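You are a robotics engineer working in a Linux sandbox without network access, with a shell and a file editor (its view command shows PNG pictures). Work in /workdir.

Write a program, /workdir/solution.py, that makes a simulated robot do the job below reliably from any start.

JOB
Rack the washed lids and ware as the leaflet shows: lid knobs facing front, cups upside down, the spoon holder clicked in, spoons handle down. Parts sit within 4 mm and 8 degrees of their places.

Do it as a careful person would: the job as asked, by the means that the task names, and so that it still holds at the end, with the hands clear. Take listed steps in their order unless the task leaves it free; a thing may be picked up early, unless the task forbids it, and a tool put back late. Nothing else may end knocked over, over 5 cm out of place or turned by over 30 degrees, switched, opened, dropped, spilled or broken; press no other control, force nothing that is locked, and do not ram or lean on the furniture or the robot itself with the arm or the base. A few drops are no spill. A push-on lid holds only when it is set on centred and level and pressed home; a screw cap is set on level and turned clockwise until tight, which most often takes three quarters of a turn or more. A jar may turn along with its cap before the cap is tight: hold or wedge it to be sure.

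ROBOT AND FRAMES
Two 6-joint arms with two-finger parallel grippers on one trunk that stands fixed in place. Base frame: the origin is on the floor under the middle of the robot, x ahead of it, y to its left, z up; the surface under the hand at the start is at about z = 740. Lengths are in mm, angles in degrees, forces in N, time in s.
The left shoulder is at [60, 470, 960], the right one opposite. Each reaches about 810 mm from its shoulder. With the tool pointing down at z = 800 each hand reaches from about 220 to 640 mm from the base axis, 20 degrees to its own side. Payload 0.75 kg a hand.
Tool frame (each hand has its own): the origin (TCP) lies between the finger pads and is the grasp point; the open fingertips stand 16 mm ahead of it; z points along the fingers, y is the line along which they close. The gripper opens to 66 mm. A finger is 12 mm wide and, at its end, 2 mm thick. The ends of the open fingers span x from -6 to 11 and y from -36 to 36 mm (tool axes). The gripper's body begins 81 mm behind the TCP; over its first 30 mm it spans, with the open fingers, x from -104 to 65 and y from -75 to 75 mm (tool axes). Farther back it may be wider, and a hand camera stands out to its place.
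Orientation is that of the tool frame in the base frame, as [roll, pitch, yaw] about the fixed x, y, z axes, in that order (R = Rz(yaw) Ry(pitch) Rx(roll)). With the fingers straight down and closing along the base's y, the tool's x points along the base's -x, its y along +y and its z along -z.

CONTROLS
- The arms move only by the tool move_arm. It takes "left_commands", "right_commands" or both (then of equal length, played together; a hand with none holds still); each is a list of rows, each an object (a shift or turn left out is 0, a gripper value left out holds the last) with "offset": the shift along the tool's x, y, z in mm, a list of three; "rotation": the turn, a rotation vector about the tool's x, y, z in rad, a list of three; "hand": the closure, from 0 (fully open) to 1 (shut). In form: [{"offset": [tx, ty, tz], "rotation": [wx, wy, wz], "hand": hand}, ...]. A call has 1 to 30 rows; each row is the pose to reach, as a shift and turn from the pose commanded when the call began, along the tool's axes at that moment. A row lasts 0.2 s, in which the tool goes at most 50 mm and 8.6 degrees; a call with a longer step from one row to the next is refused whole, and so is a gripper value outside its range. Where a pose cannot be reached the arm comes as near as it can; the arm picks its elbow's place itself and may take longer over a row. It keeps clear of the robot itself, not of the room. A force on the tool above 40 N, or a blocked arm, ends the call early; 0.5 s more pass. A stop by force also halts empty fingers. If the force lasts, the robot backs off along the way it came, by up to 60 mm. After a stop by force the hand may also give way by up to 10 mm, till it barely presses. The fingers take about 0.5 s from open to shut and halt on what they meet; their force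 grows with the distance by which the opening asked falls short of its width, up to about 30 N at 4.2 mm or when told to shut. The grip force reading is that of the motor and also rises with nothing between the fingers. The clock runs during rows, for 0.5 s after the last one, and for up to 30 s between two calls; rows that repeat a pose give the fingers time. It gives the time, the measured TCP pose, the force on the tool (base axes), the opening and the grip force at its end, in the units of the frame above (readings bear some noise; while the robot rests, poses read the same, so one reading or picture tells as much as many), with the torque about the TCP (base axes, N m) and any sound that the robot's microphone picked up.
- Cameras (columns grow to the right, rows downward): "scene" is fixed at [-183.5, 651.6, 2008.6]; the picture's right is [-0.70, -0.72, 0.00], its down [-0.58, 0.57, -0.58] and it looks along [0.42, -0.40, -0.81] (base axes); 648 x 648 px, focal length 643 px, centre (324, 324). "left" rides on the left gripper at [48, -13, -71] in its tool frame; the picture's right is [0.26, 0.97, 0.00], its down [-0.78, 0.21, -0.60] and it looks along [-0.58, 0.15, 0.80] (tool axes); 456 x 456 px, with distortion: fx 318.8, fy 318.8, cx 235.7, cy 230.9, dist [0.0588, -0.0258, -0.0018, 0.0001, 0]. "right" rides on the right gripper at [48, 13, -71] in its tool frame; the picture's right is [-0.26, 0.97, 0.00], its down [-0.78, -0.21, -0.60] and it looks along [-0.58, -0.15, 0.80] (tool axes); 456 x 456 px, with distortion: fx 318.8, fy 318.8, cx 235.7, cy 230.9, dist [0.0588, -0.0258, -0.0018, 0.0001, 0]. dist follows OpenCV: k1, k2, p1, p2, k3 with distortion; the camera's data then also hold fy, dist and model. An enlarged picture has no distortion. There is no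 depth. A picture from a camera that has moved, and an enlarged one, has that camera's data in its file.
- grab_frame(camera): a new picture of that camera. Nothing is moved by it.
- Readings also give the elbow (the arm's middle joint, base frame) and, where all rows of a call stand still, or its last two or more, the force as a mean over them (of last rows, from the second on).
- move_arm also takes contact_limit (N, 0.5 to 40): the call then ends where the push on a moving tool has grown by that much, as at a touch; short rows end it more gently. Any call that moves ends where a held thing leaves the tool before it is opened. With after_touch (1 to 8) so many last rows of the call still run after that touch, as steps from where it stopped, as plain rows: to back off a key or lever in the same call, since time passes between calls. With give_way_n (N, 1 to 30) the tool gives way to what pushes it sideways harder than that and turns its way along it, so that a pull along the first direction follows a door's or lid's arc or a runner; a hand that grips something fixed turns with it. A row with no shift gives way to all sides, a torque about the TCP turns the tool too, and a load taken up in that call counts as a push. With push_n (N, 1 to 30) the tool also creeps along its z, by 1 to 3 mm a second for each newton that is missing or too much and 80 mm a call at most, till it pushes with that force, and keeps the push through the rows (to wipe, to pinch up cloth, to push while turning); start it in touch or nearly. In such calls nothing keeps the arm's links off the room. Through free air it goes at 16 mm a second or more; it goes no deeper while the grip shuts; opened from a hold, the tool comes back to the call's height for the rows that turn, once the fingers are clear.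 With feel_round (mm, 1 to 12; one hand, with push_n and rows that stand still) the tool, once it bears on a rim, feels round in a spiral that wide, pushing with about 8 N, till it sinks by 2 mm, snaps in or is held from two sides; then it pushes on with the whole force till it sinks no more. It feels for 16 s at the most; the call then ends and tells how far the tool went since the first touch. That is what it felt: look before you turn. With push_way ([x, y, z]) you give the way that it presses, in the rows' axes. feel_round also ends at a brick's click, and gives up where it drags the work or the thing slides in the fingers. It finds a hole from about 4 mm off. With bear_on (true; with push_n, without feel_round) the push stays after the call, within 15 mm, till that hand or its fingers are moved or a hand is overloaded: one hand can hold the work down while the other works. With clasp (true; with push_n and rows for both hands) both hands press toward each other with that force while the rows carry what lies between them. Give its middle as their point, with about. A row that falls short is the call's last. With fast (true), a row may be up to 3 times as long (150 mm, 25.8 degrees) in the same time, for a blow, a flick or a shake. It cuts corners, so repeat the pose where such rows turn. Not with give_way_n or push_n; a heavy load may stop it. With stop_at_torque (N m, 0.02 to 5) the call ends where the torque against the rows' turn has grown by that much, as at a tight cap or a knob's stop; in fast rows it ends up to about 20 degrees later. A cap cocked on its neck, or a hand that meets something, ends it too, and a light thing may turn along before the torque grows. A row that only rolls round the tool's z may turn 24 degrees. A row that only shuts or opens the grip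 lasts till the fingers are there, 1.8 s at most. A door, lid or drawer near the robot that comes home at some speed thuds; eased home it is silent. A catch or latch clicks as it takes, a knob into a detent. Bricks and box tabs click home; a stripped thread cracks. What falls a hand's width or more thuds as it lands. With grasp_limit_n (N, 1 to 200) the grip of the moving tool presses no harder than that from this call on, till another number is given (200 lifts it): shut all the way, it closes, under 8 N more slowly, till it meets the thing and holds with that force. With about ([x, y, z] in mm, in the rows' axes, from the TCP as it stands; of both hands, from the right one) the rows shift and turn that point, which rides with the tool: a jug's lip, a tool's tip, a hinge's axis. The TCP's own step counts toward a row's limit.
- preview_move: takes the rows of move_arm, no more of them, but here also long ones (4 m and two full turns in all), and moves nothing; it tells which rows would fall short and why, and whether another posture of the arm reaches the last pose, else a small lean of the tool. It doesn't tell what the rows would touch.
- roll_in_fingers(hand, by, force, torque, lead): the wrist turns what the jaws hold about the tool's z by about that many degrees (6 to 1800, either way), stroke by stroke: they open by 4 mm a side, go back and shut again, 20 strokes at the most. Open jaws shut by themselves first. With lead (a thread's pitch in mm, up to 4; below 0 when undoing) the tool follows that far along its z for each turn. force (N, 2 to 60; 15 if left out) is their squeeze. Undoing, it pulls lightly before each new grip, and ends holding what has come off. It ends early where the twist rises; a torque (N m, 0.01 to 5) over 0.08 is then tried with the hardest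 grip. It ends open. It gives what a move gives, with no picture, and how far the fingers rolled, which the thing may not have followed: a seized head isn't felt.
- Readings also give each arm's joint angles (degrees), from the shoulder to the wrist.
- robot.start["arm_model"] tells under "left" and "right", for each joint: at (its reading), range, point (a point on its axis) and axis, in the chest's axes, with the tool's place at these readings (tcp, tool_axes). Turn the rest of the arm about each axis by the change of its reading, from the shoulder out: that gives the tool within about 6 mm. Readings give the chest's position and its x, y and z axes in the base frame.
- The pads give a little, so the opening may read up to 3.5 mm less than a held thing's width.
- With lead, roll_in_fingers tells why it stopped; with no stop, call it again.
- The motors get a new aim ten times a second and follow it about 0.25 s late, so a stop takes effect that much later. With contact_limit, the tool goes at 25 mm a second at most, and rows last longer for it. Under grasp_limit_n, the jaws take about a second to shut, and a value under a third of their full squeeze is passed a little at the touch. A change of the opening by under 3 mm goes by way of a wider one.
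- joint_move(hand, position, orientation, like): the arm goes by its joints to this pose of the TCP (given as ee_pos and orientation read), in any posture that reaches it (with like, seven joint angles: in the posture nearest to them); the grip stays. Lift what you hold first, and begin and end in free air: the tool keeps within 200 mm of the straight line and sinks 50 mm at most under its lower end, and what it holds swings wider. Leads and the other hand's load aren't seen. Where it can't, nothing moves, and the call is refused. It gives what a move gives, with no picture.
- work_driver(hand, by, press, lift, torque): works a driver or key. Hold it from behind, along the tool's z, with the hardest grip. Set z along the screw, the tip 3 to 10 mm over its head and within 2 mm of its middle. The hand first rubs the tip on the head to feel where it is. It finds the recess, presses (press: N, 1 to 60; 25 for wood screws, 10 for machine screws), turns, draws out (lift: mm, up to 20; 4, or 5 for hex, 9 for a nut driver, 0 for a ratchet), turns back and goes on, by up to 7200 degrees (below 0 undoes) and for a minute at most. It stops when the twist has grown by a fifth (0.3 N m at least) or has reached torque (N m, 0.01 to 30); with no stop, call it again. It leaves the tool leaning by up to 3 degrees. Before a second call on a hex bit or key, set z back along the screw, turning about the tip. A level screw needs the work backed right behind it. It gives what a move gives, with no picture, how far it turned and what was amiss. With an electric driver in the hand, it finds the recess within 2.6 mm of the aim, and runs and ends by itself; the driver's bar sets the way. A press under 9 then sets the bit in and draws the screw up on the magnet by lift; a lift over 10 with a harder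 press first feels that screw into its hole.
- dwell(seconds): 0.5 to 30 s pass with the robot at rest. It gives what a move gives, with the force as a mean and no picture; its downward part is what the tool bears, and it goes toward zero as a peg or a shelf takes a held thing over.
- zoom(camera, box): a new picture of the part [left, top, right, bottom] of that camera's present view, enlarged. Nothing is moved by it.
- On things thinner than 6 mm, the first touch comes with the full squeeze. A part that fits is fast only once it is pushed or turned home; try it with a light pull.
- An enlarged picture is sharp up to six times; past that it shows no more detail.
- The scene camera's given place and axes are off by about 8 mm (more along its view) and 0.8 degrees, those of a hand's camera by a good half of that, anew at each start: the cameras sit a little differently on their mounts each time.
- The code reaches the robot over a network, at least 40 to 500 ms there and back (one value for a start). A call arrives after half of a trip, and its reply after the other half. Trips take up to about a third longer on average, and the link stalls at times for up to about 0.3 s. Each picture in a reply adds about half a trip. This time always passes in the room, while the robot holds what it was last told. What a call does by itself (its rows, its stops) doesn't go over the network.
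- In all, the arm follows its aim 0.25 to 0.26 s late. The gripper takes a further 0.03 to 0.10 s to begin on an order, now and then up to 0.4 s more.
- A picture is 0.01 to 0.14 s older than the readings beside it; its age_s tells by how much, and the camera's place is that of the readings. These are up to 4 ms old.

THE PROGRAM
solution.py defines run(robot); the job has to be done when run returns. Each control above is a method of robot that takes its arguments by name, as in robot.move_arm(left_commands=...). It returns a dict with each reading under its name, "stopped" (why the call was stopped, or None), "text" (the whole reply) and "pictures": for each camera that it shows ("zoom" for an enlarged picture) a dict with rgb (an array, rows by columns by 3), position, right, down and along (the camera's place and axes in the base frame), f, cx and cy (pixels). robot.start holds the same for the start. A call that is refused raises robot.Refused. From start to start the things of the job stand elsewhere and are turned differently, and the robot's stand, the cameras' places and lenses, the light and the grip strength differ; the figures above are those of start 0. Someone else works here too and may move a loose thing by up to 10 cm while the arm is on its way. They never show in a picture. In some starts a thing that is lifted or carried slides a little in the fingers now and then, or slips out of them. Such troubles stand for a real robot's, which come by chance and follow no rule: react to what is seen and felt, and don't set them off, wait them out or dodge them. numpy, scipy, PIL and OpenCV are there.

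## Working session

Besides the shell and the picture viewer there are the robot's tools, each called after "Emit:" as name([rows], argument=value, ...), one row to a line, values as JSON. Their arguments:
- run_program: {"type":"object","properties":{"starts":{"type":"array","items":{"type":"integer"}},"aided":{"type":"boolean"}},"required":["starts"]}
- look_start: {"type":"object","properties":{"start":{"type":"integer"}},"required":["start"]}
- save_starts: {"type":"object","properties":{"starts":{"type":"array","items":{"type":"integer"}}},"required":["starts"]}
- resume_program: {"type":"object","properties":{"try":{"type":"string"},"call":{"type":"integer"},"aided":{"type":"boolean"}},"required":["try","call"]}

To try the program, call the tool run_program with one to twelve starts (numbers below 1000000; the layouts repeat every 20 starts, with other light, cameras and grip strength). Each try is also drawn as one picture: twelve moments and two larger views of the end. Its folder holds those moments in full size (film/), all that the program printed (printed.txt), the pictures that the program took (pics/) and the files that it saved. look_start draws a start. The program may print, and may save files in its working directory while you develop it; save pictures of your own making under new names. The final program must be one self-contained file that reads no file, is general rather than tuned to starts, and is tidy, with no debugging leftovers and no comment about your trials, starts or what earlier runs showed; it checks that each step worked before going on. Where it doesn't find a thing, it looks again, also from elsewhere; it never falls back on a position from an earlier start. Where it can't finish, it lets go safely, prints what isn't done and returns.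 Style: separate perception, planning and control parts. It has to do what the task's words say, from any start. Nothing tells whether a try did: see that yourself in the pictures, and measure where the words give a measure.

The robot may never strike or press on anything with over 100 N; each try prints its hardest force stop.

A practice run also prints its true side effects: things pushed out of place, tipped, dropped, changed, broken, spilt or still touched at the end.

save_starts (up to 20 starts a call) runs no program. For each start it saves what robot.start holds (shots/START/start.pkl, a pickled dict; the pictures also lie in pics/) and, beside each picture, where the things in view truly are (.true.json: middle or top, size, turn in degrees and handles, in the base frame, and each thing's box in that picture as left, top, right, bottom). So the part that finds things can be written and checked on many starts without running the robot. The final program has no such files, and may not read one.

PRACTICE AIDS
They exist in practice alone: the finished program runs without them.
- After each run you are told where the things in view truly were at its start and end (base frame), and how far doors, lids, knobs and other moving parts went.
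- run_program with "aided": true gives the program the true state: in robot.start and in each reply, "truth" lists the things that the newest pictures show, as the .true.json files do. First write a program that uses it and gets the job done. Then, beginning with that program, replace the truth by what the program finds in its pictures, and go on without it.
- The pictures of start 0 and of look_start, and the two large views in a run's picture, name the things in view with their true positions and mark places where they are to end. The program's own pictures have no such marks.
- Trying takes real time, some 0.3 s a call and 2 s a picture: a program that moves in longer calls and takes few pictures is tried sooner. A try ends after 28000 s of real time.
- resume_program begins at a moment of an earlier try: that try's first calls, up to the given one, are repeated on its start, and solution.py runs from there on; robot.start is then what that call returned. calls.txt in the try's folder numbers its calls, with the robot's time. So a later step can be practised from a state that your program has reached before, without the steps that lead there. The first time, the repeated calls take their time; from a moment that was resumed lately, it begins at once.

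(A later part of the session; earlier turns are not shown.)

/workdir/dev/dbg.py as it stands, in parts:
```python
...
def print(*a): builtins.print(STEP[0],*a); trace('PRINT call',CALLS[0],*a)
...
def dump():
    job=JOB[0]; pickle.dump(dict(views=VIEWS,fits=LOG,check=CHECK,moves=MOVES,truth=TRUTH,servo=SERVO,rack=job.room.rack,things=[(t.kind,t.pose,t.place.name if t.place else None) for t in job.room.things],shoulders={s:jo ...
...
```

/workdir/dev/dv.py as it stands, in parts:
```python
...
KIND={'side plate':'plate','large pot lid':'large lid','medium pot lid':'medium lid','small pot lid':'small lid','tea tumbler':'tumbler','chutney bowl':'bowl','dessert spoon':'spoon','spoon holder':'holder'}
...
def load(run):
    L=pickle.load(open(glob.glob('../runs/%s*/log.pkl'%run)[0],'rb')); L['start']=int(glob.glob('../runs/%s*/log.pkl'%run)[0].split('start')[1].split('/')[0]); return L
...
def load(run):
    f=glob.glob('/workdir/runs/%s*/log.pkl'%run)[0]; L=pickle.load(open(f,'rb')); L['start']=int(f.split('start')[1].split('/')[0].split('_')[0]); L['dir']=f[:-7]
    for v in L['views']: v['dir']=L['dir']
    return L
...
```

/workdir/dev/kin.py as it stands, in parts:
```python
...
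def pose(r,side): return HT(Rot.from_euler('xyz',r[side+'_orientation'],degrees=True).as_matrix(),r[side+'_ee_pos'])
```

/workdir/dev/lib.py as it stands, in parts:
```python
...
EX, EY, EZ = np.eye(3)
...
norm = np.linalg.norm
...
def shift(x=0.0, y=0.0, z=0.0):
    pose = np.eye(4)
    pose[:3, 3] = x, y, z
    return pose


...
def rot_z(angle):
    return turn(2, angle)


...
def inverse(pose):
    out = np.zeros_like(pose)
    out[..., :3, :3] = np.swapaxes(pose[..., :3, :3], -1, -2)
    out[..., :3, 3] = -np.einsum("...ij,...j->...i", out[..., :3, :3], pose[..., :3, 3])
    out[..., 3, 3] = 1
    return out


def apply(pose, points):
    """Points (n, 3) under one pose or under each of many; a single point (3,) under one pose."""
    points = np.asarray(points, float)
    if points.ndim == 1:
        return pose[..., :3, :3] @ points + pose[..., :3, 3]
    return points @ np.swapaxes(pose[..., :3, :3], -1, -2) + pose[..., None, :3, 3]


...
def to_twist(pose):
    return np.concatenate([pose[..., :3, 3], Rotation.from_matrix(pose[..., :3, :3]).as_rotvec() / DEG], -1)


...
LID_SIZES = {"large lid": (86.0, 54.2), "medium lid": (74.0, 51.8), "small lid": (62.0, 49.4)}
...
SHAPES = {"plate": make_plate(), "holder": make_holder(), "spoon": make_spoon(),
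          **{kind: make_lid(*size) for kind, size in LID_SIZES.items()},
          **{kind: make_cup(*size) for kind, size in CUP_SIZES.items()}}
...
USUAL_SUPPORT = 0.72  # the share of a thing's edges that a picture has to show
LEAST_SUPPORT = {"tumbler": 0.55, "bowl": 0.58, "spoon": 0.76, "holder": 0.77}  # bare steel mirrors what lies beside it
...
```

```bash
cd /workdir/dev; cat src/50_planning.py; cat dbg.py; cat mk.py
```

```text
# ======================================================================================================================
# Planning
# ======================================================================================================================

ROBOT_TABLE = Solids.box([-260, -620, 50], [178, 620, 96])
TRAY_RIMS = Solids.box([-500, -1500, -100], [1500, 1500, 15])
UNSEEN_THINGS = Solids.box([-500, -1500, -100], [1500, 1500, 110])
BEHIND_RACK = Solids.box([0, -225, 0], [20, 225, 310]).moved(shift(168) @ rot_y(23)) + Solids.box([345, -1500, 0], [500, 1500, 900]) \
    + Solids.box([-500, -1200, 0], [500, -980, 900])
CLOTHS = Solids.box([-180, 600, 0], [300, 900, 60])
JOINT_LEVERS = np.array([10.0, 10.0, 7.0, 3.5, 4.0, 2.5])  # about how far a degree moves the hand
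PLAN_LOW, PLAN_HIGH = np.array([-120.0, -70, 22, -160, 11, -165]), np.array([120.0, 68, 150, 160, 114, 165])
PLAN_SLACK = np.array([8.0, 1.5, 5, 8, 5, 4])  # how far a correction may go beyond these


class Thing:
    """A piece of ware: where it was last seen, whether it is held or lost, and the place in the rack that it is meant for."""

    def __init__(self, kind, pose):
        self.kind, self.shape, self.pose = kind, SHAPES[kind], pose
        self.first_pose, self.place = pose, None
        self.held, self.lost, self.snapped = False, False, False

    def points(self):
        """A few dozen points spread over it."""
        return apply(self.pose, self.shape.balls[::1 + len(self.shape.balls) // 40, :3])


class Room:
    """What is known to stand round the robot."""

    def __init__(self):
        self.rack, self.things, self.surveyed = None, [], False
        self.level_patches = []  # middle and radius of each patch that a wide thing has lain on

    def missing(self, kind):
        return WARE[kind] - sum(thing.kind == kind for thing in self.things)

    def unassigned(self, kind):
        return [thing for thing in self.things if thing.kind == kind and not thing.place]

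    def meant_for(self, place):
        return next((thing for thing in self.things if thing.place is place), None)

    def assign(self, thing, place):
        thing.place = place
        if thing.kind in LID_SIZES:
            self.level_patches.append((thing.pose[:3, 3].copy(), LID_SIZES[thing.kind][0]))

    def loose_near(self, thing):
        """The things round one that are still waiting for their turn."""
        return [t for t in self.things if not t.place and norm(t.pose[:3, 3] - thing.pose[:3, 3]) < 260]

    def ware(self, without=()):
        return Solids.join(t.shape.solids.moved(t.pose) for t in self.things if not (t.held or t in without))

    def fixtures(self):
        if self.rack is None:
            return ROBOT_TABLE + BEHIND_RACK.moved(shift(440)).only([True, True, False])
        return ROBOT_TABLE + (RACK.solids + BEHIND_RACK).moved(self.rack)

    def near_work(self, without=()):
        """What a hand must miss when it reaches down to a thing."""
        return self.fixtures() + self.ware(without)

    def on_the_way(self, without=()):
        """What a hand must miss on its way from one place to the next."""
        if not self.surveyed:
            return self.fixtures() + UNSEEN_THINGS
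        return self.fixtures() + self.ware(without) + TRAY_RIMS + CLOTHS.moved(self.rack)

    def in_rack(self, points):
        return (abs(apply(inverse(self.rack), points)[..., :2]) < [145, 185]).all(-1)

    def relief(self, spots, thing):
        """The height of what lies at some spots on the counter, but for one thing."""
        points, eye = np.c_[spots, np.zeros(len(spots))], np.r_[spots.mean(0), 1e5]
        solids = self.near_work([thing])
        tops = np.concatenate([eye[2] * (1 - solids.free_share(eye, part)) for part in np.array_split(points, 1 + len(points) // 2000)])
        return np.maximum(tops, np.where(self.in_rack(points), RACK_FLOOR, TRAY / 2))

    def ground(self, thing):
        """The height of the surface that a thing rests on: the rack's floor, a tray or the counter."""
        balls = move_balls(thing.pose, thing.shape.balls)
        if self.in_rack(thing.pose[:3, 3]):
            return RACK_FLOOR
        return TRAY if (balls[:, 2] - balls[:, 3]).min() > TRAY / 2 else 0.0

    def free_spots(self, thing):
        """Poses at which a thing can be stood for a while: where it was found, where a wide thing has lain, or in the rack."""
        radius = (norm(thing.shape.balls[:, :2], axis=1) + thing.shape.balls[:, 3]).max()
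        spots = [middle + way * (size - radius) for middle, size in self.level_patches if size > radius for way in circle(8)]
        if thing.kind in CUP_SIZES:
            spots += list(apply(self.rack, [(x, y, RACK_FLOOR) for x, y in [(-28, -30), (-28, -53)] + SHORT_PEGS]))
        poses = [thing.first_pose] + [shift(*spot) @ rot_z(heading(thing.first_pose)) for spot in spots if thing.kind != "spoon"]
        obstacles = self.ware([thing])
        return [pose for pose in poses if obstacles.gap(move_balls(pose, thing.shape.balls)) > 5]


class Body:
    """An arm's bulk in the world, with its fingers at one opening and perhaps a load: a shape and its pose in the tool frame."""

    def __init__(self, side, shoulder, opening, load=None):
        self.side, self.shoulder, self.opening, self.load = side, shoulder, opening, load
        loads = [move_balls(load[1], load[0].balls)] if load else []
        self.front = np.vstack([finger_balls(opening)] + loads)
        self.hand = hand_balls(side) + [0, 0, 0, 3]

    def holding(self, opening, load=None):
        return Body(self.side, self.shoulder, opening, load)

    def tool(self, joints):
        return self.shoulder @ tool_pose(joints)

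    def solve(self, tools, loosely=False):
        """The joints for tool poses; NaN where they are out of range."""
        joints, slack = solve_joints(inverse(self.shoulder) @ tools)[..., 0, :], PLAN_SLACK * loosely
        return np.where(((joints > PLAN_LOW - slack) & (joints < PLAN_HIGH + slack)).all(-1, keepdims=True), joints, np.nan)

    def line(self, start, end, step=8.0):
        """The joints along the straight way between two tool poses."""
        twist = to_twist(inverse(start) @ end)
        count = math.ceil(max(norm(twist[:3]), 3 * norm(twist[3:]), 1e-3) / step)
        return self.solve(between(start, end, np.linspace(0, 1, count + 1)), loosely=True)

    def limbs(self, links):
        base = self.shoulder[:3, 3]
        return [(base - 130 * EZ, base + 30 * EZ, 70)] + limb_ends(links)

    def solids(self, joints, with_load=True):
        links = self.shoulder @ link_poses(joints)
        parts = [Solids.rod(*limb) for limb in self.limbs(links)] + [hand_solids(self.opening).moved(links[6])]
        return Solids.join(parts + ([self.load[0].solids.moved(links[6] @ self.load[1])] if self.load and with_load else []))

    def gap(self, joints, obstacles):
        """The least distance from the obstacles and from the arm itself."""
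        links = self.shoulder @ link_poses(joints)
        limbs = self.limbs(links)
        front, hand = move_balls(links[6], self.front), move_balls(links[6], self.hand)
        arm = np.vstack([ball_chain(a, b, r + 4, r + 4, 2 + int(norm(b - a) / 45)) for a, b, r in limbs[2:]])
        own = Solids.join(Solids.rod(*limb) for limb in limbs[:4])
        return min(obstacles.gap(front, 40), obstacles.gap(hand, 40), obstacles.gap(arm, 40), TRAY_RIMS.gap(hand, 40),
                   own.gap(np.vstack([front, hand[self.hand[:, 2] > -140]]), 40) + 6)

    def least_gap(self, path, obstacles, enough=-np.inf):
        """The least gap along a path; the search ends at once when it falls to enough."""
        least = -np.inf if np.isnan(path).any() else np.inf
        for joints in path:
            if least <= enough:
                break
            least = min(least, self.gap(joints, obstacles))
        return least

    def free(self, start, end, obstacles, margin, end_margins):
        """Whether the straight join of two postures keeps a margin, which may be smaller towards either end."""
        length, done = travel_length(start, end), 0.0
        while done < length:
            gap = self.gap(start + (end - start) * done / length, obstacles)
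            wanted = min(margin, end_margins[0] + 0.12 * max(done - 20, 0), end_margins[1] + 0.12 * max(length - done - 20, 0))
            if gap < wanted:
                return False
            done += max(gap - wanted / 2, 5.0)
        return True

    def is_low(self, joints):
        """Whether the fingers or their load are as low as the ware on the counter."""
        return move_balls(self.tool(joints), self.front)[:, 2].min() < 105


def travel_length(start, end):
    return norm((end - start) * JOINT_LEVERS, axis=-1)


def strain(joints):
    """How near a posture comes to the ends of the joints' ranges: 0 when well inside, NaN when outside."""
    room = np.minimum(joints - PLAN_LOW, PLAN_HIGH - joints)
    return (np.maximum(1 - room / [18, 8, 18, 18, 14, 18], 0) ** 2).sum(-1)


def plan_path(body, start, goal, obstacles, margin):
    """Postures from start to goal whose straight joins keep clear of the obstacles and rather high up, or None."""
    ends = {k: body.gap(joints, obstacles) - 1.5 for k, joints in enumerate((start, goal))}
    if not (body.is_low(start) or body.is_low(goal)) and body.free(start, goal, obstacles, margin, ends):
        return [start, goal]
    random = np.random.default_rng(0)
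    nodes = [start, goal]
    for joints, height, back in itertools.product((start, goal, (start + goal) / 2), (30, 80, 150, 220), (0, 60)):
        nodes.append(body.solve(shift(z=height) @ body.tool(joints) @ shift(z=-back)))
    for spread in (0, 12, 25, 40):
        around = between_joints(start, goal, random.uniform(size=30 if spread else 0)) + [0, -spread / 2, 0, 0, 0, 0]
        nodes += list(np.clip(around + random.normal(size=around.shape) * spread, PLAN_LOW, PLAN_HIGH))
        nodes = nodes[:2] + [n for n in nodes[2:] if not np.isnan(n).any() and body.gap(n, obstacles) > margin]
        low = np.array([body.is_low(node) for node in nodes], float)
        lengths = travel_length(np.array(nodes)[:, None], np.array(nodes)) * (1 + low + low[:, None]) + 60
        checked = set()
        for _ in range(150):
            before = csgraph.dijkstra(lengths, indices=1, return_predecessors=True)[1]
            if before[0] < 0:
                break
            route = [0]
            while route[-1] != 1:
                route.append(before[route[-1]])
            for i, j in set(zip(route, route[1:])) - checked:
                if not body.free(nodes[i], nodes[j], obstacles, margin, [ends.get(k, margin) for k in (i, j)]):
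                    lengths[i, j] = lengths[j, i] = np.inf
                    break
                checked.add((i, j))
            else:
                return [nodes[i] for i in route]
    return None


def between_joints(start, end, shares):
    return start + np.multiply.outer(shares, end - start)


def viewpoints(body, target, distances, elevations, rolls=(0,)):
    """Postures in which the hand's camera sees a point between the open fingers, and where the camera then is."""
    mount = camera_mount(body.side)
    sight = frame(mount[:3, 3], [-0.48, -0.13 * MIRROR[body.side], 0.87], EX)
    azimuth, elevation, roll, distance = grid(range(-180, 180, 15), elevations, rolls, distances).T
    eyes = shift(*target) @ rot_z(azimuth) @ rot_y(90 + elevation) @ rot_z(roll)
    eyes[:, :3, 3] -= distance[:, None] * eyes[:, :3, 2]
    joints = body.solve(eyes @ inverse(sight))
    reached = ~np.isnan(joints[:, 0])
    return joints[reached], eyes[reached, :3, 3]


def clearest_view(body, lens, postures, costs, points, screens, obstacles, margin):
    """The index of the free posture for which its cost and the share of the points that it does not see are least."""
    least, best = np.inf, None
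    for index in np.argsort(costs)[:250]:
        if costs[index] >= least:
            break
        tool = body.tool(postures[index])
        camera = Camera(lens, tool @ camera_mount(body.side), hand_solids(body.opening).moved(tool))
        cost = costs[index] + 3 * (1 - camera.sees(points, screens).mean())
        if cost < least and body.gap(postures[index], obstacles) >= margin:
            least, best = cost, index
    return best


def above(tool, ground):
    """A tool pose, raised as far as is needed to keep the fingertips out of the ground."""
    corners = apply(tool, grid([-2.5, 7.5], [0], [FINGERTIP]))
    return shift(z=max(ground - corners[:, 2].min(), 0)) @ tool


def lowest_points(points):
    """Of the points of a thing that is let down, those that go in first."""
    return points[points[:, 2] < points[:, 2].min() + 12]


def steps_down(start, end):
    return np.linspace(start, end, math.ceil((start - end) / 9) + 2)[1:]


def rest_postures(side):
    """Postures with the hand drawn in and high up."""
    return np.array([[waist * MIRROR[side], lean, 112, 0, 92, 0] for waist in (0, -25, 25, -50, -75) for lean in (-38, -52)], float)


def telling_postures(calibration, side, postures, now):
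    """The postures in the order of how much a sight of the rack from them would tell, less a little for the way there."""
    noise = np.array([0.6] * 3 + [0.1] * 3)
    slopes = np.array([calibration.slopes(side, joints - calibration.offsets(side)) for joints in postures]) / noise[:, None]
    gains = np.linalg.slogdet(np.eye(6) + slopes @ calibration.covariance @ np.swapaxes(slopes, 1, 2))[1]
    return np.argsort(travel_length(now, postures) / 2500 - gains / gains.max() * 2)

import pickle, time, traceback, base64, zlib, builtins, sys
_LOGF=open('trace.txt','w')
def trace(*a): builtins.print(*a,file=_LOGF,flush=True)
def print(*a): builtins.print(STEP[0],*a); trace('PRINT call',CALLS[0],*a)
np.set_printoptions(precision=1,suppress=True,linewidth=220)
LOG=[]; VIEWS=[]; QUIET=[True]; CALLS=[0]; CHECK={}; MOVES=[]; TRUTH=[]; SERVO=[]; STEP=['prep']; JOB=[]; LASTPIC=[None]; NOW=[0]; PLACES=leaflet_places(); GOES=[]
def vid(view): return view.id
def wrap(cls,name):
    def deco(f):
        old=getattr(cls,name); setattr(cls,name,lambda *a,**k:f(old,*a,**k))
    return deco
@wrap(Cameras,'take')
def _(old,self,name,*a,**k):
    v=old(self,name,*a,**k); v.id=len(VIEWS)
    VIEWS.append(dict(name=name,file=LASTPIC[0],call=CALLS[0],pic=dict(f=v.focal,cx=v.centre[0]+.5,cy=v.centre[1]+.5,dist=v.lens),pose=v.pose,blockers=(v.blockers.poses,v.blockers.halves,v.blockers.rounds))); return v
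_OTH={}
def others_id(o):
    key=(o.poses.tobytes(),o.halves.tobytes())
    return _OTH.setdefault(hash(key),(o.poses,o.halves,o.rounds))
@wrap(Fit,'__init__')
def _(old,self,shape,guess,spread,views,others=Solids(),pivot=None,search=True,**k):
    old(self,shape,guess,spread,views,others,pivot,search,**k)
    kind=[k for k,s in SHAPES.items() if s is shape]; kind=kind[0] if kind else 'rack'; by=sys._getframe(2).f_code.co_name; by2=sys._getframe(3).f_code.co_name
    if search or kind=='rack' or by2=='is_gone' and self.seen>.6 and self.support<.7:
        LOG.append(dict(kind=kind,guess=guess,spread=spread,views=[vid(v) for v in views],others=others_id(others),pivot=pivot,search=search,pose=self.pose,support=self.support,supports=self.supports,seen=self.seen,call=CALLS[0],by=by2,score=self.score))
        trace('  fit#%d'%(len(LOG)-1),'c%d'%CALLS[0],by2,kind,LOG[-1]['views'],'sup %.2f'%self.support,{k:int(100*v) for k,v in self.supports.items()},'seen %.1f'%self.seen,'tw',self.twist)
@wrap(Arm,'settle')
def _(old,self,tool,tol=1.0,points=np.zeros((1,3)),*a,**k):
    n=CALLS[0]; m0=self.miss(tool,points).mean(0); r=old(self,tool,tol,points,*a,**k); trace('  settle',m0,'->',self.miss(tool,points).mean(0),'%d calls'%(CALLS[0]-n)); return r
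@wrap(Arm,'let_down')
def _(old,self,tool,heights,points,*a,**k):
    out=[]; sl=self.follow
    def slide(path):
        sl(path); t=self.body.tool(path[-1]); m=self.miss(t,points).mean(0); out.append('%.0f:(%.1f %.1f %.1f|%.0f)'%(t[2,3]-tool[2,3],*m,self.reply[self.side+'_ft_force'][2]))
    self.follow=slide
    try: r=old(self,tool,heights,points,*a,**k)
    finally: del self.follow; trace('  down c%d'%CALLS[0],' '.join(out))
    return r
@wrap(Arm,'set_opening')
def _(old,self,o,**k):
    old(self,o,**k)
    if o==0: trace('  shut c%d %s: width %.1f force %.1f'%(CALLS[0],self.side,self.width,self.reply[self.side+'_gripper_force']),'az %.0f el %.0f'%(math.degrees(math.atan2(self.tool[1,2],self.tool[0,2])),math.degrees(math.asin(-self.tool[2,2]))),self.joints.round())
@wrap(Arm,'follow')
def _(old,self,path):
    j0=self.joints.copy()
    try: old(self,path)
    finally: SERVO.append(dict(call=CALLS[0],side=self.side,j0=j0,goal=path[-1],j1=self.joints.copy(),path=np.float32(path),n=len(path),width=self.width,held=(self.thing.kind,self.hold.pose) if self.thing else None))
for _n in ('seek','put_away','click_in','let_go','review','survey','calibrate','withdraw'):
    def _mk(n):
        @wrap(Job,n)
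        def _(old,self,*a,**k):
            trace(' >',n,*[x for x in a if isinstance(x,str)],'c%d'%CALLS[0]); return old(self,*a,**k)
    _mk(_n)
@wrap(Job,'carry')
def _(old,self,side,station):
    trace(' > carry',side,'to',station.place.name if station.place else ('air' if station.taker else 'spot'),station.poses[0][:3,3],'c%d'%CALLS[0]); return old(self,side,station)
@wrap(Job,'recover')
def _(old,self,trouble):
    trace(''.join(traceback.format_list([f for f in traceback.extract_tb(trouble.__traceback__) if f.name not in('_','<lambda>')][-3:])) if not isinstance(trouble,Setback) else '  in '+' '.join(f.name for f in traceback.extract_tb(trouble.__traceback__) if f.name not in('_','<lambda>'))); old(self,trouble)
class Proxy:
    def __init__(self,robot): self.robot=robot; self.start=robot.start; self.Refused=robot.Refused
    def __getattr__(self,name):
        def call(**k):
            r=getattr(self.robot,name)(**k); CALLS[0]+=1; t=r['text']; NOW[0]=r.get('time',NOW[0])
            MOVES.append((CALLS[0],name,list(k),{a:b for a,b in r.items() if a not in('pictures','truth','text')}))
            extra=[l for l in t.split('\n') if not l.startswith(('left_','right_','time','chest','left joints','right joints')) and l.strip() and name not in('zoom','grab_frame')]
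            if name in('zoom','grab_frame'):
                LASTPIC[0]='%03d_%s.png'%(CALLS[0],'zoom' if name=='zoom' else k['camera'])
                if 'truth' in r: TRUTH.append((CALLS[0],r['truth']))
            if r.get('stopped') or any(w in t.lower() for w in ('heard','leant','reach')): trace('  !! call',CALLS[0],name,' / '.join(extra)[:200])
            return r
        return call
def snapshot(job):
    A={s:dict({k:v for k,v in a.__dict__.items() if k not in('robot','calibration','hold','reply')},hold=dict(a.hold.__dict__,thing=job.room.things.index(a.thing)) if a.hold else None) for s,a in job.arms.items()}
    return zlib.compress(pickle.dumps(dict(call=CALLS[0],cal=job.calibration.__dict__,arms=A,scene=(job.cameras.scene_pose,job.cameras.scene_trusted),lenses={n:dict(p,rgb=np.zeros(np.shape(p['rgb']),np.uint8)) for n,p in job.cameras.lenses.items()},
        room={k:v for k,v in job.room.__dict__.items() if k!='things'},things=[(t.kind,{k:v for k,v in t.__dict__.items() if k not in('shape','place')},t.place.name if t.place else None) for t in job.room.things])))
def restore(robot,blob):
    d=pickle.loads(zlib.decompress(base64.b64decode(blob))); robot.start=dict(robot.start,pictures=d['lenses']); job=Job(robot); CALLS[0]=d['call']
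    job.calibration.__dict__.update(d['cal']); job.room.__dict__.update(d['room']); job.cameras.scene_pose,job.cameras.scene_trusted=d['scene']
    for kind,dd,pl in d['things']:
        t=Thing(kind,dd['pose']); t.__dict__.update(dd); t.place=next((p for p in PLACES if p.name==pl),None); job.room.things.append(t)
    for s,a in job.arms.items():
        e=d['arms'][s]; h=e.pop('hold',None); a.__dict__.update(e)
        if h: a.hold=Hold(**dict(h,thing=job.room.things[h['thing']]))
    return job
def dump():
    job=JOB[0]; pickle.dump(dict(views=VIEWS,fits=LOG,check=CHECK,moves=MOVES,truth=TRUTH,servo=SERVO,rack=job.room.rack,things=[(t.kind,t.pose,t.place.name if t.place else None) for t in job.room.things],shoulders={s:job.calibration.shoulder(s) for s in SIDES}),open('log.pkl','wb'))
@wrap(Job,'__init__')
def _(old,self,robot): old(self,robot); JOB[:]=[self]
@wrap(Job,'fill')
def _(old,self,place):
    i=[p.name for p in PLACES].index(place.name); STEP[0]='[%d]'%i; CHECK[i if i not in CHECK else i+100]=snapshot(self); dump(); trace('STEP',i,place.kind,'call',CALLS[0],'t %.0f cpu %.0f'%(NOW[0],time.process_time()))
    old(self,place); t=self.room.meant_for(place)
    if t:
        P=inverse(self.room.rack)@t.pose
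        trace('  RESULT',i,place.name,'OK' if self.filled(place) else 'FAIL',place.misfit(P),'yaw %.0f'%math.degrees(math.atan2(-P[1,2],-P[0,2])) if place.kind=='spoon' else '')
_run=run
def run(robot):
    t0=time.time()
    try: _run(Proxy(robot))
    except Exception: print(traceback.format_exc()[-700:])
    print('calls %d t %.0f cpu %.0f real %.0f'%(CALLS[0],NOW[0],time.process_time(),time.time()-t0)); dump()
"""mk.py: dev build; mk.py RUN KEY [extra.py]: build that resumes from a checkpoint"""
import sys,pickle,glob,base64,zlib,subprocess
extra=[a for a in sys.argv if a.endswith('.py')][1:]; A=[a for a in sys.argv if not a.endswith('.py')]
txt=''
if A:
    f=glob.glob('/workdir/runs/%s*/log.pkl'%A[0])[0]; b=pickle.load(open(f,'rb'))['check'][int(A[1])]
    print('try',f.split('/')[-2],'call',pickle.loads(zlib.decompress(b))['call'])
    txt='\ndef _run(robot):\n    job=restore(robot,%r); job.work_through(PLACES[:%s])\n'%(base64.b64encode(b).decode(),A[2] if len(A)>2 else 14)
open('/tmp/run.py','w').write(txt)
subprocess.run(['./build.sh','dbg.py',*extra,'/tmp/run.py'],cwd='/workdir/dev')
```

```bash
cd /workdir/dev; cp -r src src_old8; cat dv.py | head -60; cat ev.py; cat xc.py | head -50; ls /workdir/runs | tail -30
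```

```text
from lib import *
import pickle, json, time, sys, glob
from PIL import Image
np.set_printoptions(precision=2,suppress=True,linewidth=200)
def tile(ims,nc,out='/tmp/a.png'):
    h=max(i.shape[0] for i in ims); w=max(i.shape[1] for i in ims)
    W=np.zeros((h*((len(ims)+nc-1)//nc),w*nc,3),np.uint8)
    for k,i in enumerate(ims): W[h*(k//nc):h*(k//nc)+i.shape[0],w*(k%nc):w*(k%nc)+i.shape[1]]=i
    Image.fromarray(W).save(out)
def show(view,items,size=456,crop=None,label='',gamma=.75,others=Solids(),raw=False):
    """items: (shape,pose); crop: margin factor round the first item"""
    pts=[]
    for shape,pose in items:
        o=Outline(shape,pose,view,others)
        if len(o): pts.append((o.trace(pose)[0],o.match(pose,.9*max(1.5,.8*o.scale))[3]))
    n=view.rgb.shape[0]; c=np.array([n/2,n/2]); h=n/2
    if crop and pts: lo,hi=pts[0][0].min(0),pts[0][0].max(0); c=(lo+hi)/2; h=min(max((hi-lo).max()/2*crop,20),n/2); c=np.clip(c,h,n-h)
    s=size/2/h; sg=-1 if view.pose[2,1]>0 else 1; s*=sg; M=np.array([[s,0,size/2-s*c[0]],[0,s,size/2-s*c[1]]])
    im=cv2.warpAffine((255*(view.rgb/255)**gamma).astype(np.uint8),M,(size,size),flags=cv2.INTER_CUBIC)
    for u,f in ([] if raw else pts):
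        for q,ok in zip(u@M[:,:2].T+M[:,2],f): cv2.circle(im,tuple(np.round(q*16).astype(int)),14,(0,255,0) if ok else (255,0,0),-1,cv2.LINE_AA,4)
    cv2.putText(im,label,(2,12),0,.45,(255,255,0),1,cv2.LINE_AA); return im
def rd(r,side):
    q=r[side+'_joint angles']; s=MIRROR[side]; return np.array([s*q[0],q[1],q[3],s*q[4],q[5],s*q[6]])
def pic_joints(pic,side,near): return nearest_joints(inverse(shoulder_pose(side))@camera_pose(pic)@inverse(camera_mount(side)),near)
KIND={'side plate':'plate','large pot lid':'large lid','medium pot lid':'medium lid','small pot lid':'small lid','tea tumbler':'tumbler','chutney bowl':'bowl','dessert spoon':'spoon','spoon holder':'holder'}
def mkview(v): return View(v['pic'],v['pose'],Solids(*v['blockers']))
def load(run):
    L=pickle.load(open(glob.glob('../runs/%s*/log.pkl'%run)[0],'rb')); L['start']=int(glob.glob('../runs/%s*/log.pkl'%run)[0].split('start')[1].split('/')[0]); return L
def truth(start,rack=None):
    T=json.load(open('/workdir/shots/%d/pics/000_scene.true.json'%(start%20)))['things']
    r=[t for t in T if t['name']=='draining rack'][0]; R=shift(r['centre'][0],r['centre'][1])@rot_z(r['yaw']+90)
    M=np.eye(4) if rack is None else rack@inverse(R); out=[]
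    for t in T:
        if t['name'] in KIND:
            k=KIND[t['name']]; z=t['foot_top_z'][0]-740 if k!='spoon' else t['centre'][2]-740
            out.append((k,M@shift(t['centre'][0],t['centre'][1],z)@rot_z(t['yaw'])))
    return out,M@R
def load(run):
    f=glob.glob('/workdir/runs/%s*/log.pkl'%run)[0]; L=pickle.load(open(f,'rb')); L['start']=int(f.split('start')[1].split('/')[0].split('_')[0]); L['dir']=f[:-7]
    for v in L['views']: v['dir']=L['dir']
    return L
def mkview(v):
    pic=v['pic'] if 'rgb' in v['pic'] else dict(v['pic'],rgb=np.array(Image.open(v['dir']+'pics/'+v['file']).convert('RGB')))
    return View(pic,v['pose'],Solids(*v['blockers']))
_load=load
def load(run):
    import os
    L=_load(run); fs=sorted((f for f in os.listdir(L['dir']+'pics') if f.endswith('png') and not f.startswith('000_')),key=lambda f:int(f.split('_')[0]))
    if len(fs)>=len(L['views']):
        for v,f in zip(L['views'],fs[len(fs)-len(L['views']):]): v['file']=f
    return L
"""ev.py RUN: the true end poses against the places (aided runs)"""
from dv import *
PL=leaflet_places()
def final(L):
    last={}
    n0=max(c for c,_ in L['truth'])
    for c,tr in L['truth'][::-1]:
        r=[t for t in tr if t['name']=='draining rack']
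        if r: break
    r=r[0]; R=shift(r['centre'][0],r['centre'][1],0)@rot_z(r['yaw']+90)
    R=shift(r['centre'][0],r['centre'][1],0)@rot_z(heading(L['rack']))
    for c,tr in L['truth']:
        for t in tr:
            if t['name'] not in KIND: continue
            p=apply(inverse(R),np.array(t['centre'])-[0,0,740])
            for i,pl in enumerate(PL):
                if pl.kind==KIND[t['name']] and norm((p-pl.pose[:3,3])[:2])<(17 if pl.kind=='spoon' else 45 if i<4 else 25) and (p[2]>25): last[i]=(p,t['tilt'],(t['yaw']-heading(R)+180)%360-180,c)
    return last
if __name__=='__main__':
  for d in sorted(glob.glob('/workdir/runs/%s_start*'%sys.argv[1])):
    L=load(d.split('/')[-1]); F=final(L); s='%d'%L['start']
    for i in range(4): s+=' %3.0f'%(F[i][1]-90)
    s+=' |h %.1f %d'%(F[4][0][2],F[4][1])
    for i in range(5,9): p=F[i][0]-PL[i].pose[:3,3]; s+=' |%4.1f %4.1f %3.1f t%3d y%3.0f'%(*p,F[i][1],F[i][2])
    s+=' |'+' '.join('%.1f/%d'%(norm((F[i][0]-PL[i].pose[:3,3])[:2]),F[i][1]) for i in range(9,14))
    print(s)
from dv import *
PL={p.name:p for p in leaflet_places()}
E=[]
for run in sys.argv[1:]:
  for f in sorted(glob.glob('/workdir/runs/%s_start*/exp.pkl'%run)):
    for e in pickle.load(open(f,'rb')):
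        e['start']=int(f.split('start')[1][:3])
        if e['start']==135 and e['call']>200 or e['start']==123 and e['call']>329 or not (e['after'] and e['before']): continue
        E.append(e)
def tl(e,t):
    lx=90-t['tilt']; az=math.radians(t['yaw']-heading(e['R'])); return np.array([lx,lx*np.clip(math.tan(az),-6,6)])
for e in E:
    e['W']='handle' if 5<e['width']<9 and abs(e['grip'][1,1])>.9 else 'across' if e['width']>15 else 'flat'
    pl=PL[e['place']]; h=e['held']; e['hf']=apply(h,-SPOON_HALF*EX)-apply(pl.pose,-SPOON_HALF*EX); e['hl']=-h[2,2]/DEG*-1
    e['b']=tl(e,e['before']); e['a']=tl(e,e['after']); e['ok']=norm(e['a'])<8
    e['bz']=e['before']['foot_top_z'][0]
if __name__=='__main__':
  for W in ('handle','across','flat'):
    S=[e for e in E if e['W']==W]
    for first in (0,1):
        D=np.array([e['b'][0]-e['hl'] for e in S if e['first']==first]); 
        if len(D): print(W,'first' if first else 'touch','true-held lean: median %.1f mad %.1f'%(np.median(D),1.48*np.median(abs(D-np.median(D)))))
  D=np.array([e['a'][0]-e['seen'][2,2]/DEG for e in E]); print('true-seen %.1f %.1f'%(np.median(D),1.48*np.median(abs(D-np.median(D)))))
  for d in (1,-1):
    for f in (0.5,2,3.5):
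        for g in (1,0,-1.5):
            S=[e for e in E if (e['d'],e['f'],e['g'])==(d,f,g)]
            print(d,f,g,'%d/%d'%(sum(e['ok'] for e in S),len(S)),' '.join('%s%d%s:%d>%d'%(e['W'][0].upper() if e['first'] else e['W'][0],e['press'],'r'*e['relax'],e['b'][0],e['a'][0]) for e in sorted(S,key=lambda e:(e['W'],e['press']))))
023_start3
024_start3
025_start3
026_start3
027_start3
028_start3
029_start100
029_start101
029_start102
029_start103
029_start104
029_start105
029_start106
029_start107
029_start108
029_start109
029_start110
029_start111
030_start123
030_start124
030_start126
030_start128
030_start131
030_start132
030_start133
030_start134
030_start135
030_start136
030_start138
030_start139
```

```bash
cd /workdir/dev; cat > fh.py <<'E'
from dv import *
import collections
rows=[]
def centre(kind,pose):
    h={'spoon':0,'plate':8,'holder':33,'tumbler':42.5,'bowl':17}.get(kind) 
    if h is None: h=LID_SIZES[kind][1]/2
    return apply(pose,h*EZ)
for d in sorted(glob.glob('/workdir/runs/029_start*')+glob.glob('/workdir/runs/030_start*')):
    L=load(d.split('/')[-1]); G=collections.OrderedDict()
    for i,f in enumerate(L['fits']):
        if f['pivot'] is not None and f['kind']!='rack': G.setdefault((f['call'],f['kind'],tuple(f['views'])),[]).append((i,f))
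    T=dict(L['truth'])
    r=None
    for c,tr in L['truth']:
        q=[t for t in tr if t['name']=='draining rack']
        if q: r=q[0]; break
    M=inverse(shift(r['centre'][0],r['centre'][1],0)@rot_z(0))
    off=L['rack'][:3,3]-[r['centre'][0],r['centre'][1],0]
    for (call,kind,views),fs in G.items():
        margins=[-.08,0.]+[.1]*6
        if len(fs)==7: margins=[-.08]+[.1]*6
        ok=[(i,f) for (i,f),m in zip(fs,margins) if f['seen']>.2 and f['support']>LEAST_SUPPORT.get(kind,USUAL_SUPPORT)+m]
        g=fs[0][1]['guess']; piv=fs[0][1]['pivot']
        if not ok: rows.append(dict(run=d.split('/')[-1],call=call,kind=kind,none=True,n=len(fs))); continue
        i,f=max(ok,key=lambda p:p[1]['score']*p[1]['seen']**.3)
        tw=to_twist(inverse(piv)@f['pose']@inverse(g)@piv)
        tr=[t for c in range(call,call-4,-1) for t in T.get(c,[]) if KIND.get(t['name'])==kind]
        def err(pose):
            if not tr: return np.nan
            return min(norm(np.array(t['centre'])-[0,0,740]+off-centre(kind,pose)) for t in tr)
        t=min(tr,key=lambda t:norm(np.array(t['centre'])-[0,0,740]+off-centre(kind,g))) if tr else None
        def tilt(pose): return math.degrees(math.acos(pose[2,2]))
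        rows.append(dict(run=d.split('/')[-1],call=call,kind=kind,none=False,n=len(fs),k=[j for j,_ in fs].index(i),id=i,tw=tw,eg=err(g),ef=err(f['pose']),tg=tilt(g)-t['tilt'] if t else np.nan,tf=tilt(f['pose'])-t['tilt'] if t else np.nan,seen=f['seen'],seen0=fs[0][1]['seen'],sup=f['support'],sup0=fs[0][1]['support'],nv=len(views),inrack=(abs(apply(inverse(L['rack']),g[:3,3])[:2])<[150,190]).all(),z=g[2,3],score=f['score'],score0=fs[0][1]['score']))
pickle.dump(rows,open('/tmp/fh.pkl','wb'))
for kind in SHAPES:
    R=[r for r in rows if r['kind']==kind]; A=[r for r in R if not r['none']]
    if not R: continue
    tw=np.abs([r['tw'] for r in A])
    print(kind,len(R),'none',len(R)-len(A),'trial idx',collections.Counter(r['k'] for r in A),'p50',np.percentile(tw,50,0),'p95',np.percentile(tw,95,0),'max',tw.max(0))
E
python3 fh.py
```

```text
plate 42 none 0 trial idx Counter({0: 37, 1: 5}) p50 [0.29 0.34 0.31 0.18 0.32 0.81] p95 [1.05 0.81 1.11 1.16 1.   3.22] max [1.18 0.82 1.59 1.28 1.81 3.29]
holder 97 none 0 trial idx Counter({0: 85, 1: 12}) p50 [0.31 0.09 0.57 0.13 0.12 0.16] p95 [1.07 0.23 1.35 0.93 0.71 0.92] max [1.67 0.47 2.05 1.82 2.95 1.91]
spoon 732 none 12 trial idx Counter({0: 636, 1: 81, 7: 2, 2: 1}) p50 [0.49 0.11 0.56 0.61 0.77 0.47] p95 [2.2  0.54 1.87 2.92 2.96 1.86] max [17.71  1.91 13.66  8.81 33.44 10.88]
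large lid 36 none 0 trial idx Counter({0: 27, 1: 9}) p50 [0.4  0.08 0.3  0.28 0.57 0.16] p95 [1.41 0.24 2.03 1.34 1.93 1.23] max [1.89 0.25 6.31 3.29 2.4  2.54]
medium lid 36 none 0 trial idx Counter({0: 36}) p50 [0.3  0.1  0.4  0.16 0.26 0.09] p95 [1.36 0.31 1.5  0.44 1.43 0.55] max [1.87 0.39 1.68 3.13 3.89 1.39]
small lid 36 none 0 trial idx Counter({0: 36}) p50 [0.25 0.09 0.44 0.18 0.22 0.16] p95 [1.03 0.28 1.44 0.64 0.79 0.6 ] max [1.66 0.3  2.08 1.02 1.22 0.92]
tumbler 175 none 0 trial idx Counter({0: 175}) p50 [0.34 0.07 0.51 0.8  0.13 2.06] p95 [1.23 0.27 1.51 2.16 1.32 3.15] max [2.21 0.36 4.34 2.78 4.94 3.73]
bowl 204 none 1 trial idx Counter({0: 200, 1: 2, 2: 1}) p50 [0.33 0.09 0.55 0.11 0.13 0.08] p95 [ 2.94  0.33  2.1   1.15 26.12  0.83] max [ 5.72  1.03  3.75  6.41 36.88  2.64]
```

```bash
cd /workdir/dev; cat > fh2.py <<'E'
from dv import *
rows=pickle.load(open('/tmp/fh.pkl','rb'))
n=0
for r in rows:
    if r['none']: continue
    if norm(r['tw'][:3])>4 or norm(r['tw'][3:]*([1,1,1] if r['kind']=='spoon' else [1,1,.3]))>6:
        if r['kind']=='bowl' and r['run'][-3:] in('135','123'): continue
        print(r['run'][-3:],r['call'],r['kind'][:5],'#%d'%r['id'],'k',r['k'],'/',r['n'],r['tw'].round(0),'pos %.1f>%.1f tilt %.0f>%.0f'%(r['eg'],r['ef'],r['tg'],r['tf']),'seen %.1f/%.1f sup %.2f/%.2f'%(r['seen'],r['seen0'],r['sup'],r['sup0']),'z%.0f'%r['z']); n+=1
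print([(r['run'][-3:],r['call'],r['kind'],r['n']) for r in rows if r['none']])
E
python3 fh2.py
```

```text
100 560 spoon #202 k 2 / 8 [  1.   0.  -2.   1. -12.  -1.] pos 2.6>2.8 tilt 0>12 seen 0.2/0.2 sup 1.00/1.00 z53
102 685 tumbl #118 k 0 / 1 [-2.  0. -4.  1.  0.  3.] pos 4.7>1.1 tilt 0>0 seen 1.5/1.5 sup 0.86/0.86 z49
105 856 tumbl #183 k 0 / 1 [-2. -0.  4. -1. -1.  2.] pos 4.6>1.3 tilt -1>-1 seen 2.4/2.4 sup 0.90/0.90 z84
107 489 spoon #168 k 1 / 2 [-2. -0.  3. -4. -9. -3.] pos 3.4>4.6 tilt 2>11 seen 0.8/0.7 sup 0.82/0.77 z98
108 134 large #43 k 0 / 1 [ 1.  0. -4.  1. -0. -0.] pos 5.3>3.0 tilt -1>-0 seen 1.2/1.2 sup 0.91/0.91 z47
109 512 spoon #153 k 0 / 8 [ -1.  -0.   2.   1. -10.  -1.] pos 3.7>4.0 tilt 2>12 seen 0.6/0.6 sup 0.72/0.72 z95
109 556 spoon #169 k 1 / 8 [  3.   1.   5.  -1. -11.  -6.] pos 3.6>6.4 tilt 1>12 seen 0.7/0.7 sup 0.80/0.76 z97
110 545 spoon #132 k 1 / 2 [ 1. -0.  0. -6. -2. -1.] pos 1.9>2.9 tilt 2>4 seen 0.7/0.7 sup 0.83/0.86 z97
111 178 large #49 k 1 / 2 [ 1.  0. -6.  3.  2.  1.] pos 6.6>0.6 tilt 3>1 seen 2.1/2.1 sup 0.78/0.80 z156
111 425 spoon #87 k 7 / 8 [ 6.  0.  4. -3. 21. 11.] pos 4.3>22.8 tilt 1>21 seen 1.0/0.8 sup 0.89/0.59 z95
123 325 spoon #68 k 1 / 2 [-15.  -2.  14.   2. -18.  -5.] pos 1.9>23.4 tilt 0>18 seen 1.2/0.7 sup 0.92/0.77 z96
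124 893 spoon #127 k 0 / 1 [ 5.  0.  4. -6. 16. -4.] pos 4.0>18.7 tilt 1>17 seen 0.8/0.8 sup 0.84/0.84 z96
128 240 spoon #63 k 1 / 2 [ 1. -0.  4. -3. -6. -3.] pos 2.7>3.8 tilt 1>7 seen 0.9/0.6 sup 0.78/0.84 z93
132 221 spoon #52 k 1 / 2 [ 2.  0. -2.  8. -2.  3.] pos 1.5>2.7 tilt -3>-1 seen 0.5/0.6 sup 0.94/0.81 z96
132 412 spoon #83 k 1 / 2 [ 1. -0. -0.  9. -6.  1.] pos 1.5>2.3 tilt -3>3 seen 0.5/0.5 sup 0.79/0.81 z98
134 294 spoon #60 k 1 / 2 [ -7.  -1.   8.   2. -19.  -3.] pos 2.6>26.0 tilt 0>19 seen 1.3/1.2 sup 0.87/0.78 z96
134 302 spoon #76 k 7 / 8 [  4.   1. -11.  -0.  17.   3.] pos 26.1>1.6 tilt 19>2 seen 1.2/2.3 sup 0.87/0.61 z110
134 439 spoon #97 k 1 / 2 [-0. -0.  1.  8.  0. -2.] pos 2.2>2.0 tilt 1>3 seen 1.0/1.0 sup 0.88/0.82 z97
134 621 spoon #128 k 1 / 2 [18.  0.  6. -2. 33. -9.] pos 3.9>45.8 tilt -5>29 seen 1.2/1.2 sup 0.82/0.62 z98
135 193 spoon #49 k 0 / 1 [ -1.  -0.   1.   3. -31.   2.] pos 2.8>5.2 tilt -0>31 seen 0.6/0.6 sup 0.89/0.89 z99
135 412 spoon #172 k 0 / 1 [ 4. -0.  3. -2. 21.  1.] pos 2.7>24.4 tilt -1>20 seen 0.8/0.8 sup 0.87/0.87 z56
138 201 spoon #58 k 1 / 2 [ 2.  0. -2. -6. -2. -2.] pos 2.8>2.7 tilt -3>0 seen 0.8/0.8 sup 0.84/0.82 z98
138 260 spoon #67 k 1 / 2 [-3.  1. -1.  5. -1.  4.] pos 4.4>3.2 tilt -0>-1 seen 0.9/0.8 sup 0.85/0.79 z96
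138 783 spoon #138 k 1 / 2 [15. -0.  6.  4. 24.  3.] pos 4.5>33.6 tilt 1>25 seen 1.0/1.2 sup 1.00/0.71 z97
139 671 spoon #109 k 1 / 2 [-1. -1.  1. -9. -0. -4.] pos 3.1>3.4 tilt -1>-1 seen 1.0/1.0 sup 0.86/0.81 z99
[('132', 479, 'spoon', 2), ('133', 307, 'spoon', 2), ('133', 474, 'spoon', 2), ('133', 579, 'spoon', 2), ('133', 623, 'spoon', 2), ('133', 661, 'spoon', 2), ('133', 698, 'spoon', 2), ('133', 851, 'spoon', 2), ('133', 890, 'spoon', 2), ('134', 298, 'spoon', 8), ('134', 625, 'spoon', 8), ('134', 733, 'spoon', 2), ('135', 608, 'bowl', 2)]
```

```bash
cd /workdir/runs; grep -h "PRINT.*Trouble" 029_start*/trace.txt 030_start*/trace.txt | sed 's/.*Trouble: //' | sed 's/[0-9]\+/N/g' | sort | uniq -c | sort -rn | head -30; grep -l "meet the other" 0{29,30}*/trace.txt; grep -n "cannot reach" 0{29,30}*/trace.txt | cut -c1-120
```

```text
     95 there is no way to bring the spoon to its place.
     13 the bowl has slid in the right hand.
     12 the spoon is not where it was.
      6 the right hand finds no grip on the spoon.
      5 there is no way to bring the bowl to its place.
      5 the right arm cannot reach that far.
      4 the right arm was stopped: out of reach.
      4 the left arm was stopped: out of reach.
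      2 the right arm was stopped: stopped in row N (right hand): the force on the tool passed its limit at N N (the readings are from after the stop); the commanded pose is now the measured one.
      1 the right arm was stopped: stopped in row N (right hand): the held thing left the tool; the commanded pose is now the measured one.
      1 the plate has slipped out of the right hand.
      1 the fingers closed to N mm, which is not the spoon.
030_start123/trace.txt
030_start135/trace.txt
029_start102/trace.txt:150:PRINT call 383 Trouble: the right arm cannot reach that far.
029_start102/trace.txt:153:PRINT call 386 Trouble: the right arm cannot reach that far.
029_start111/trace.txt:168:PRINT call 425 Trouble: the right arm cannot reach that far.
030_start139/trace.txt:202:PRINT call 671 Trouble: the right arm cannot reach that far.
030_start139/trace.txt:223:PRINT call 738 Trouble: the right arm cannot reach that far.
```

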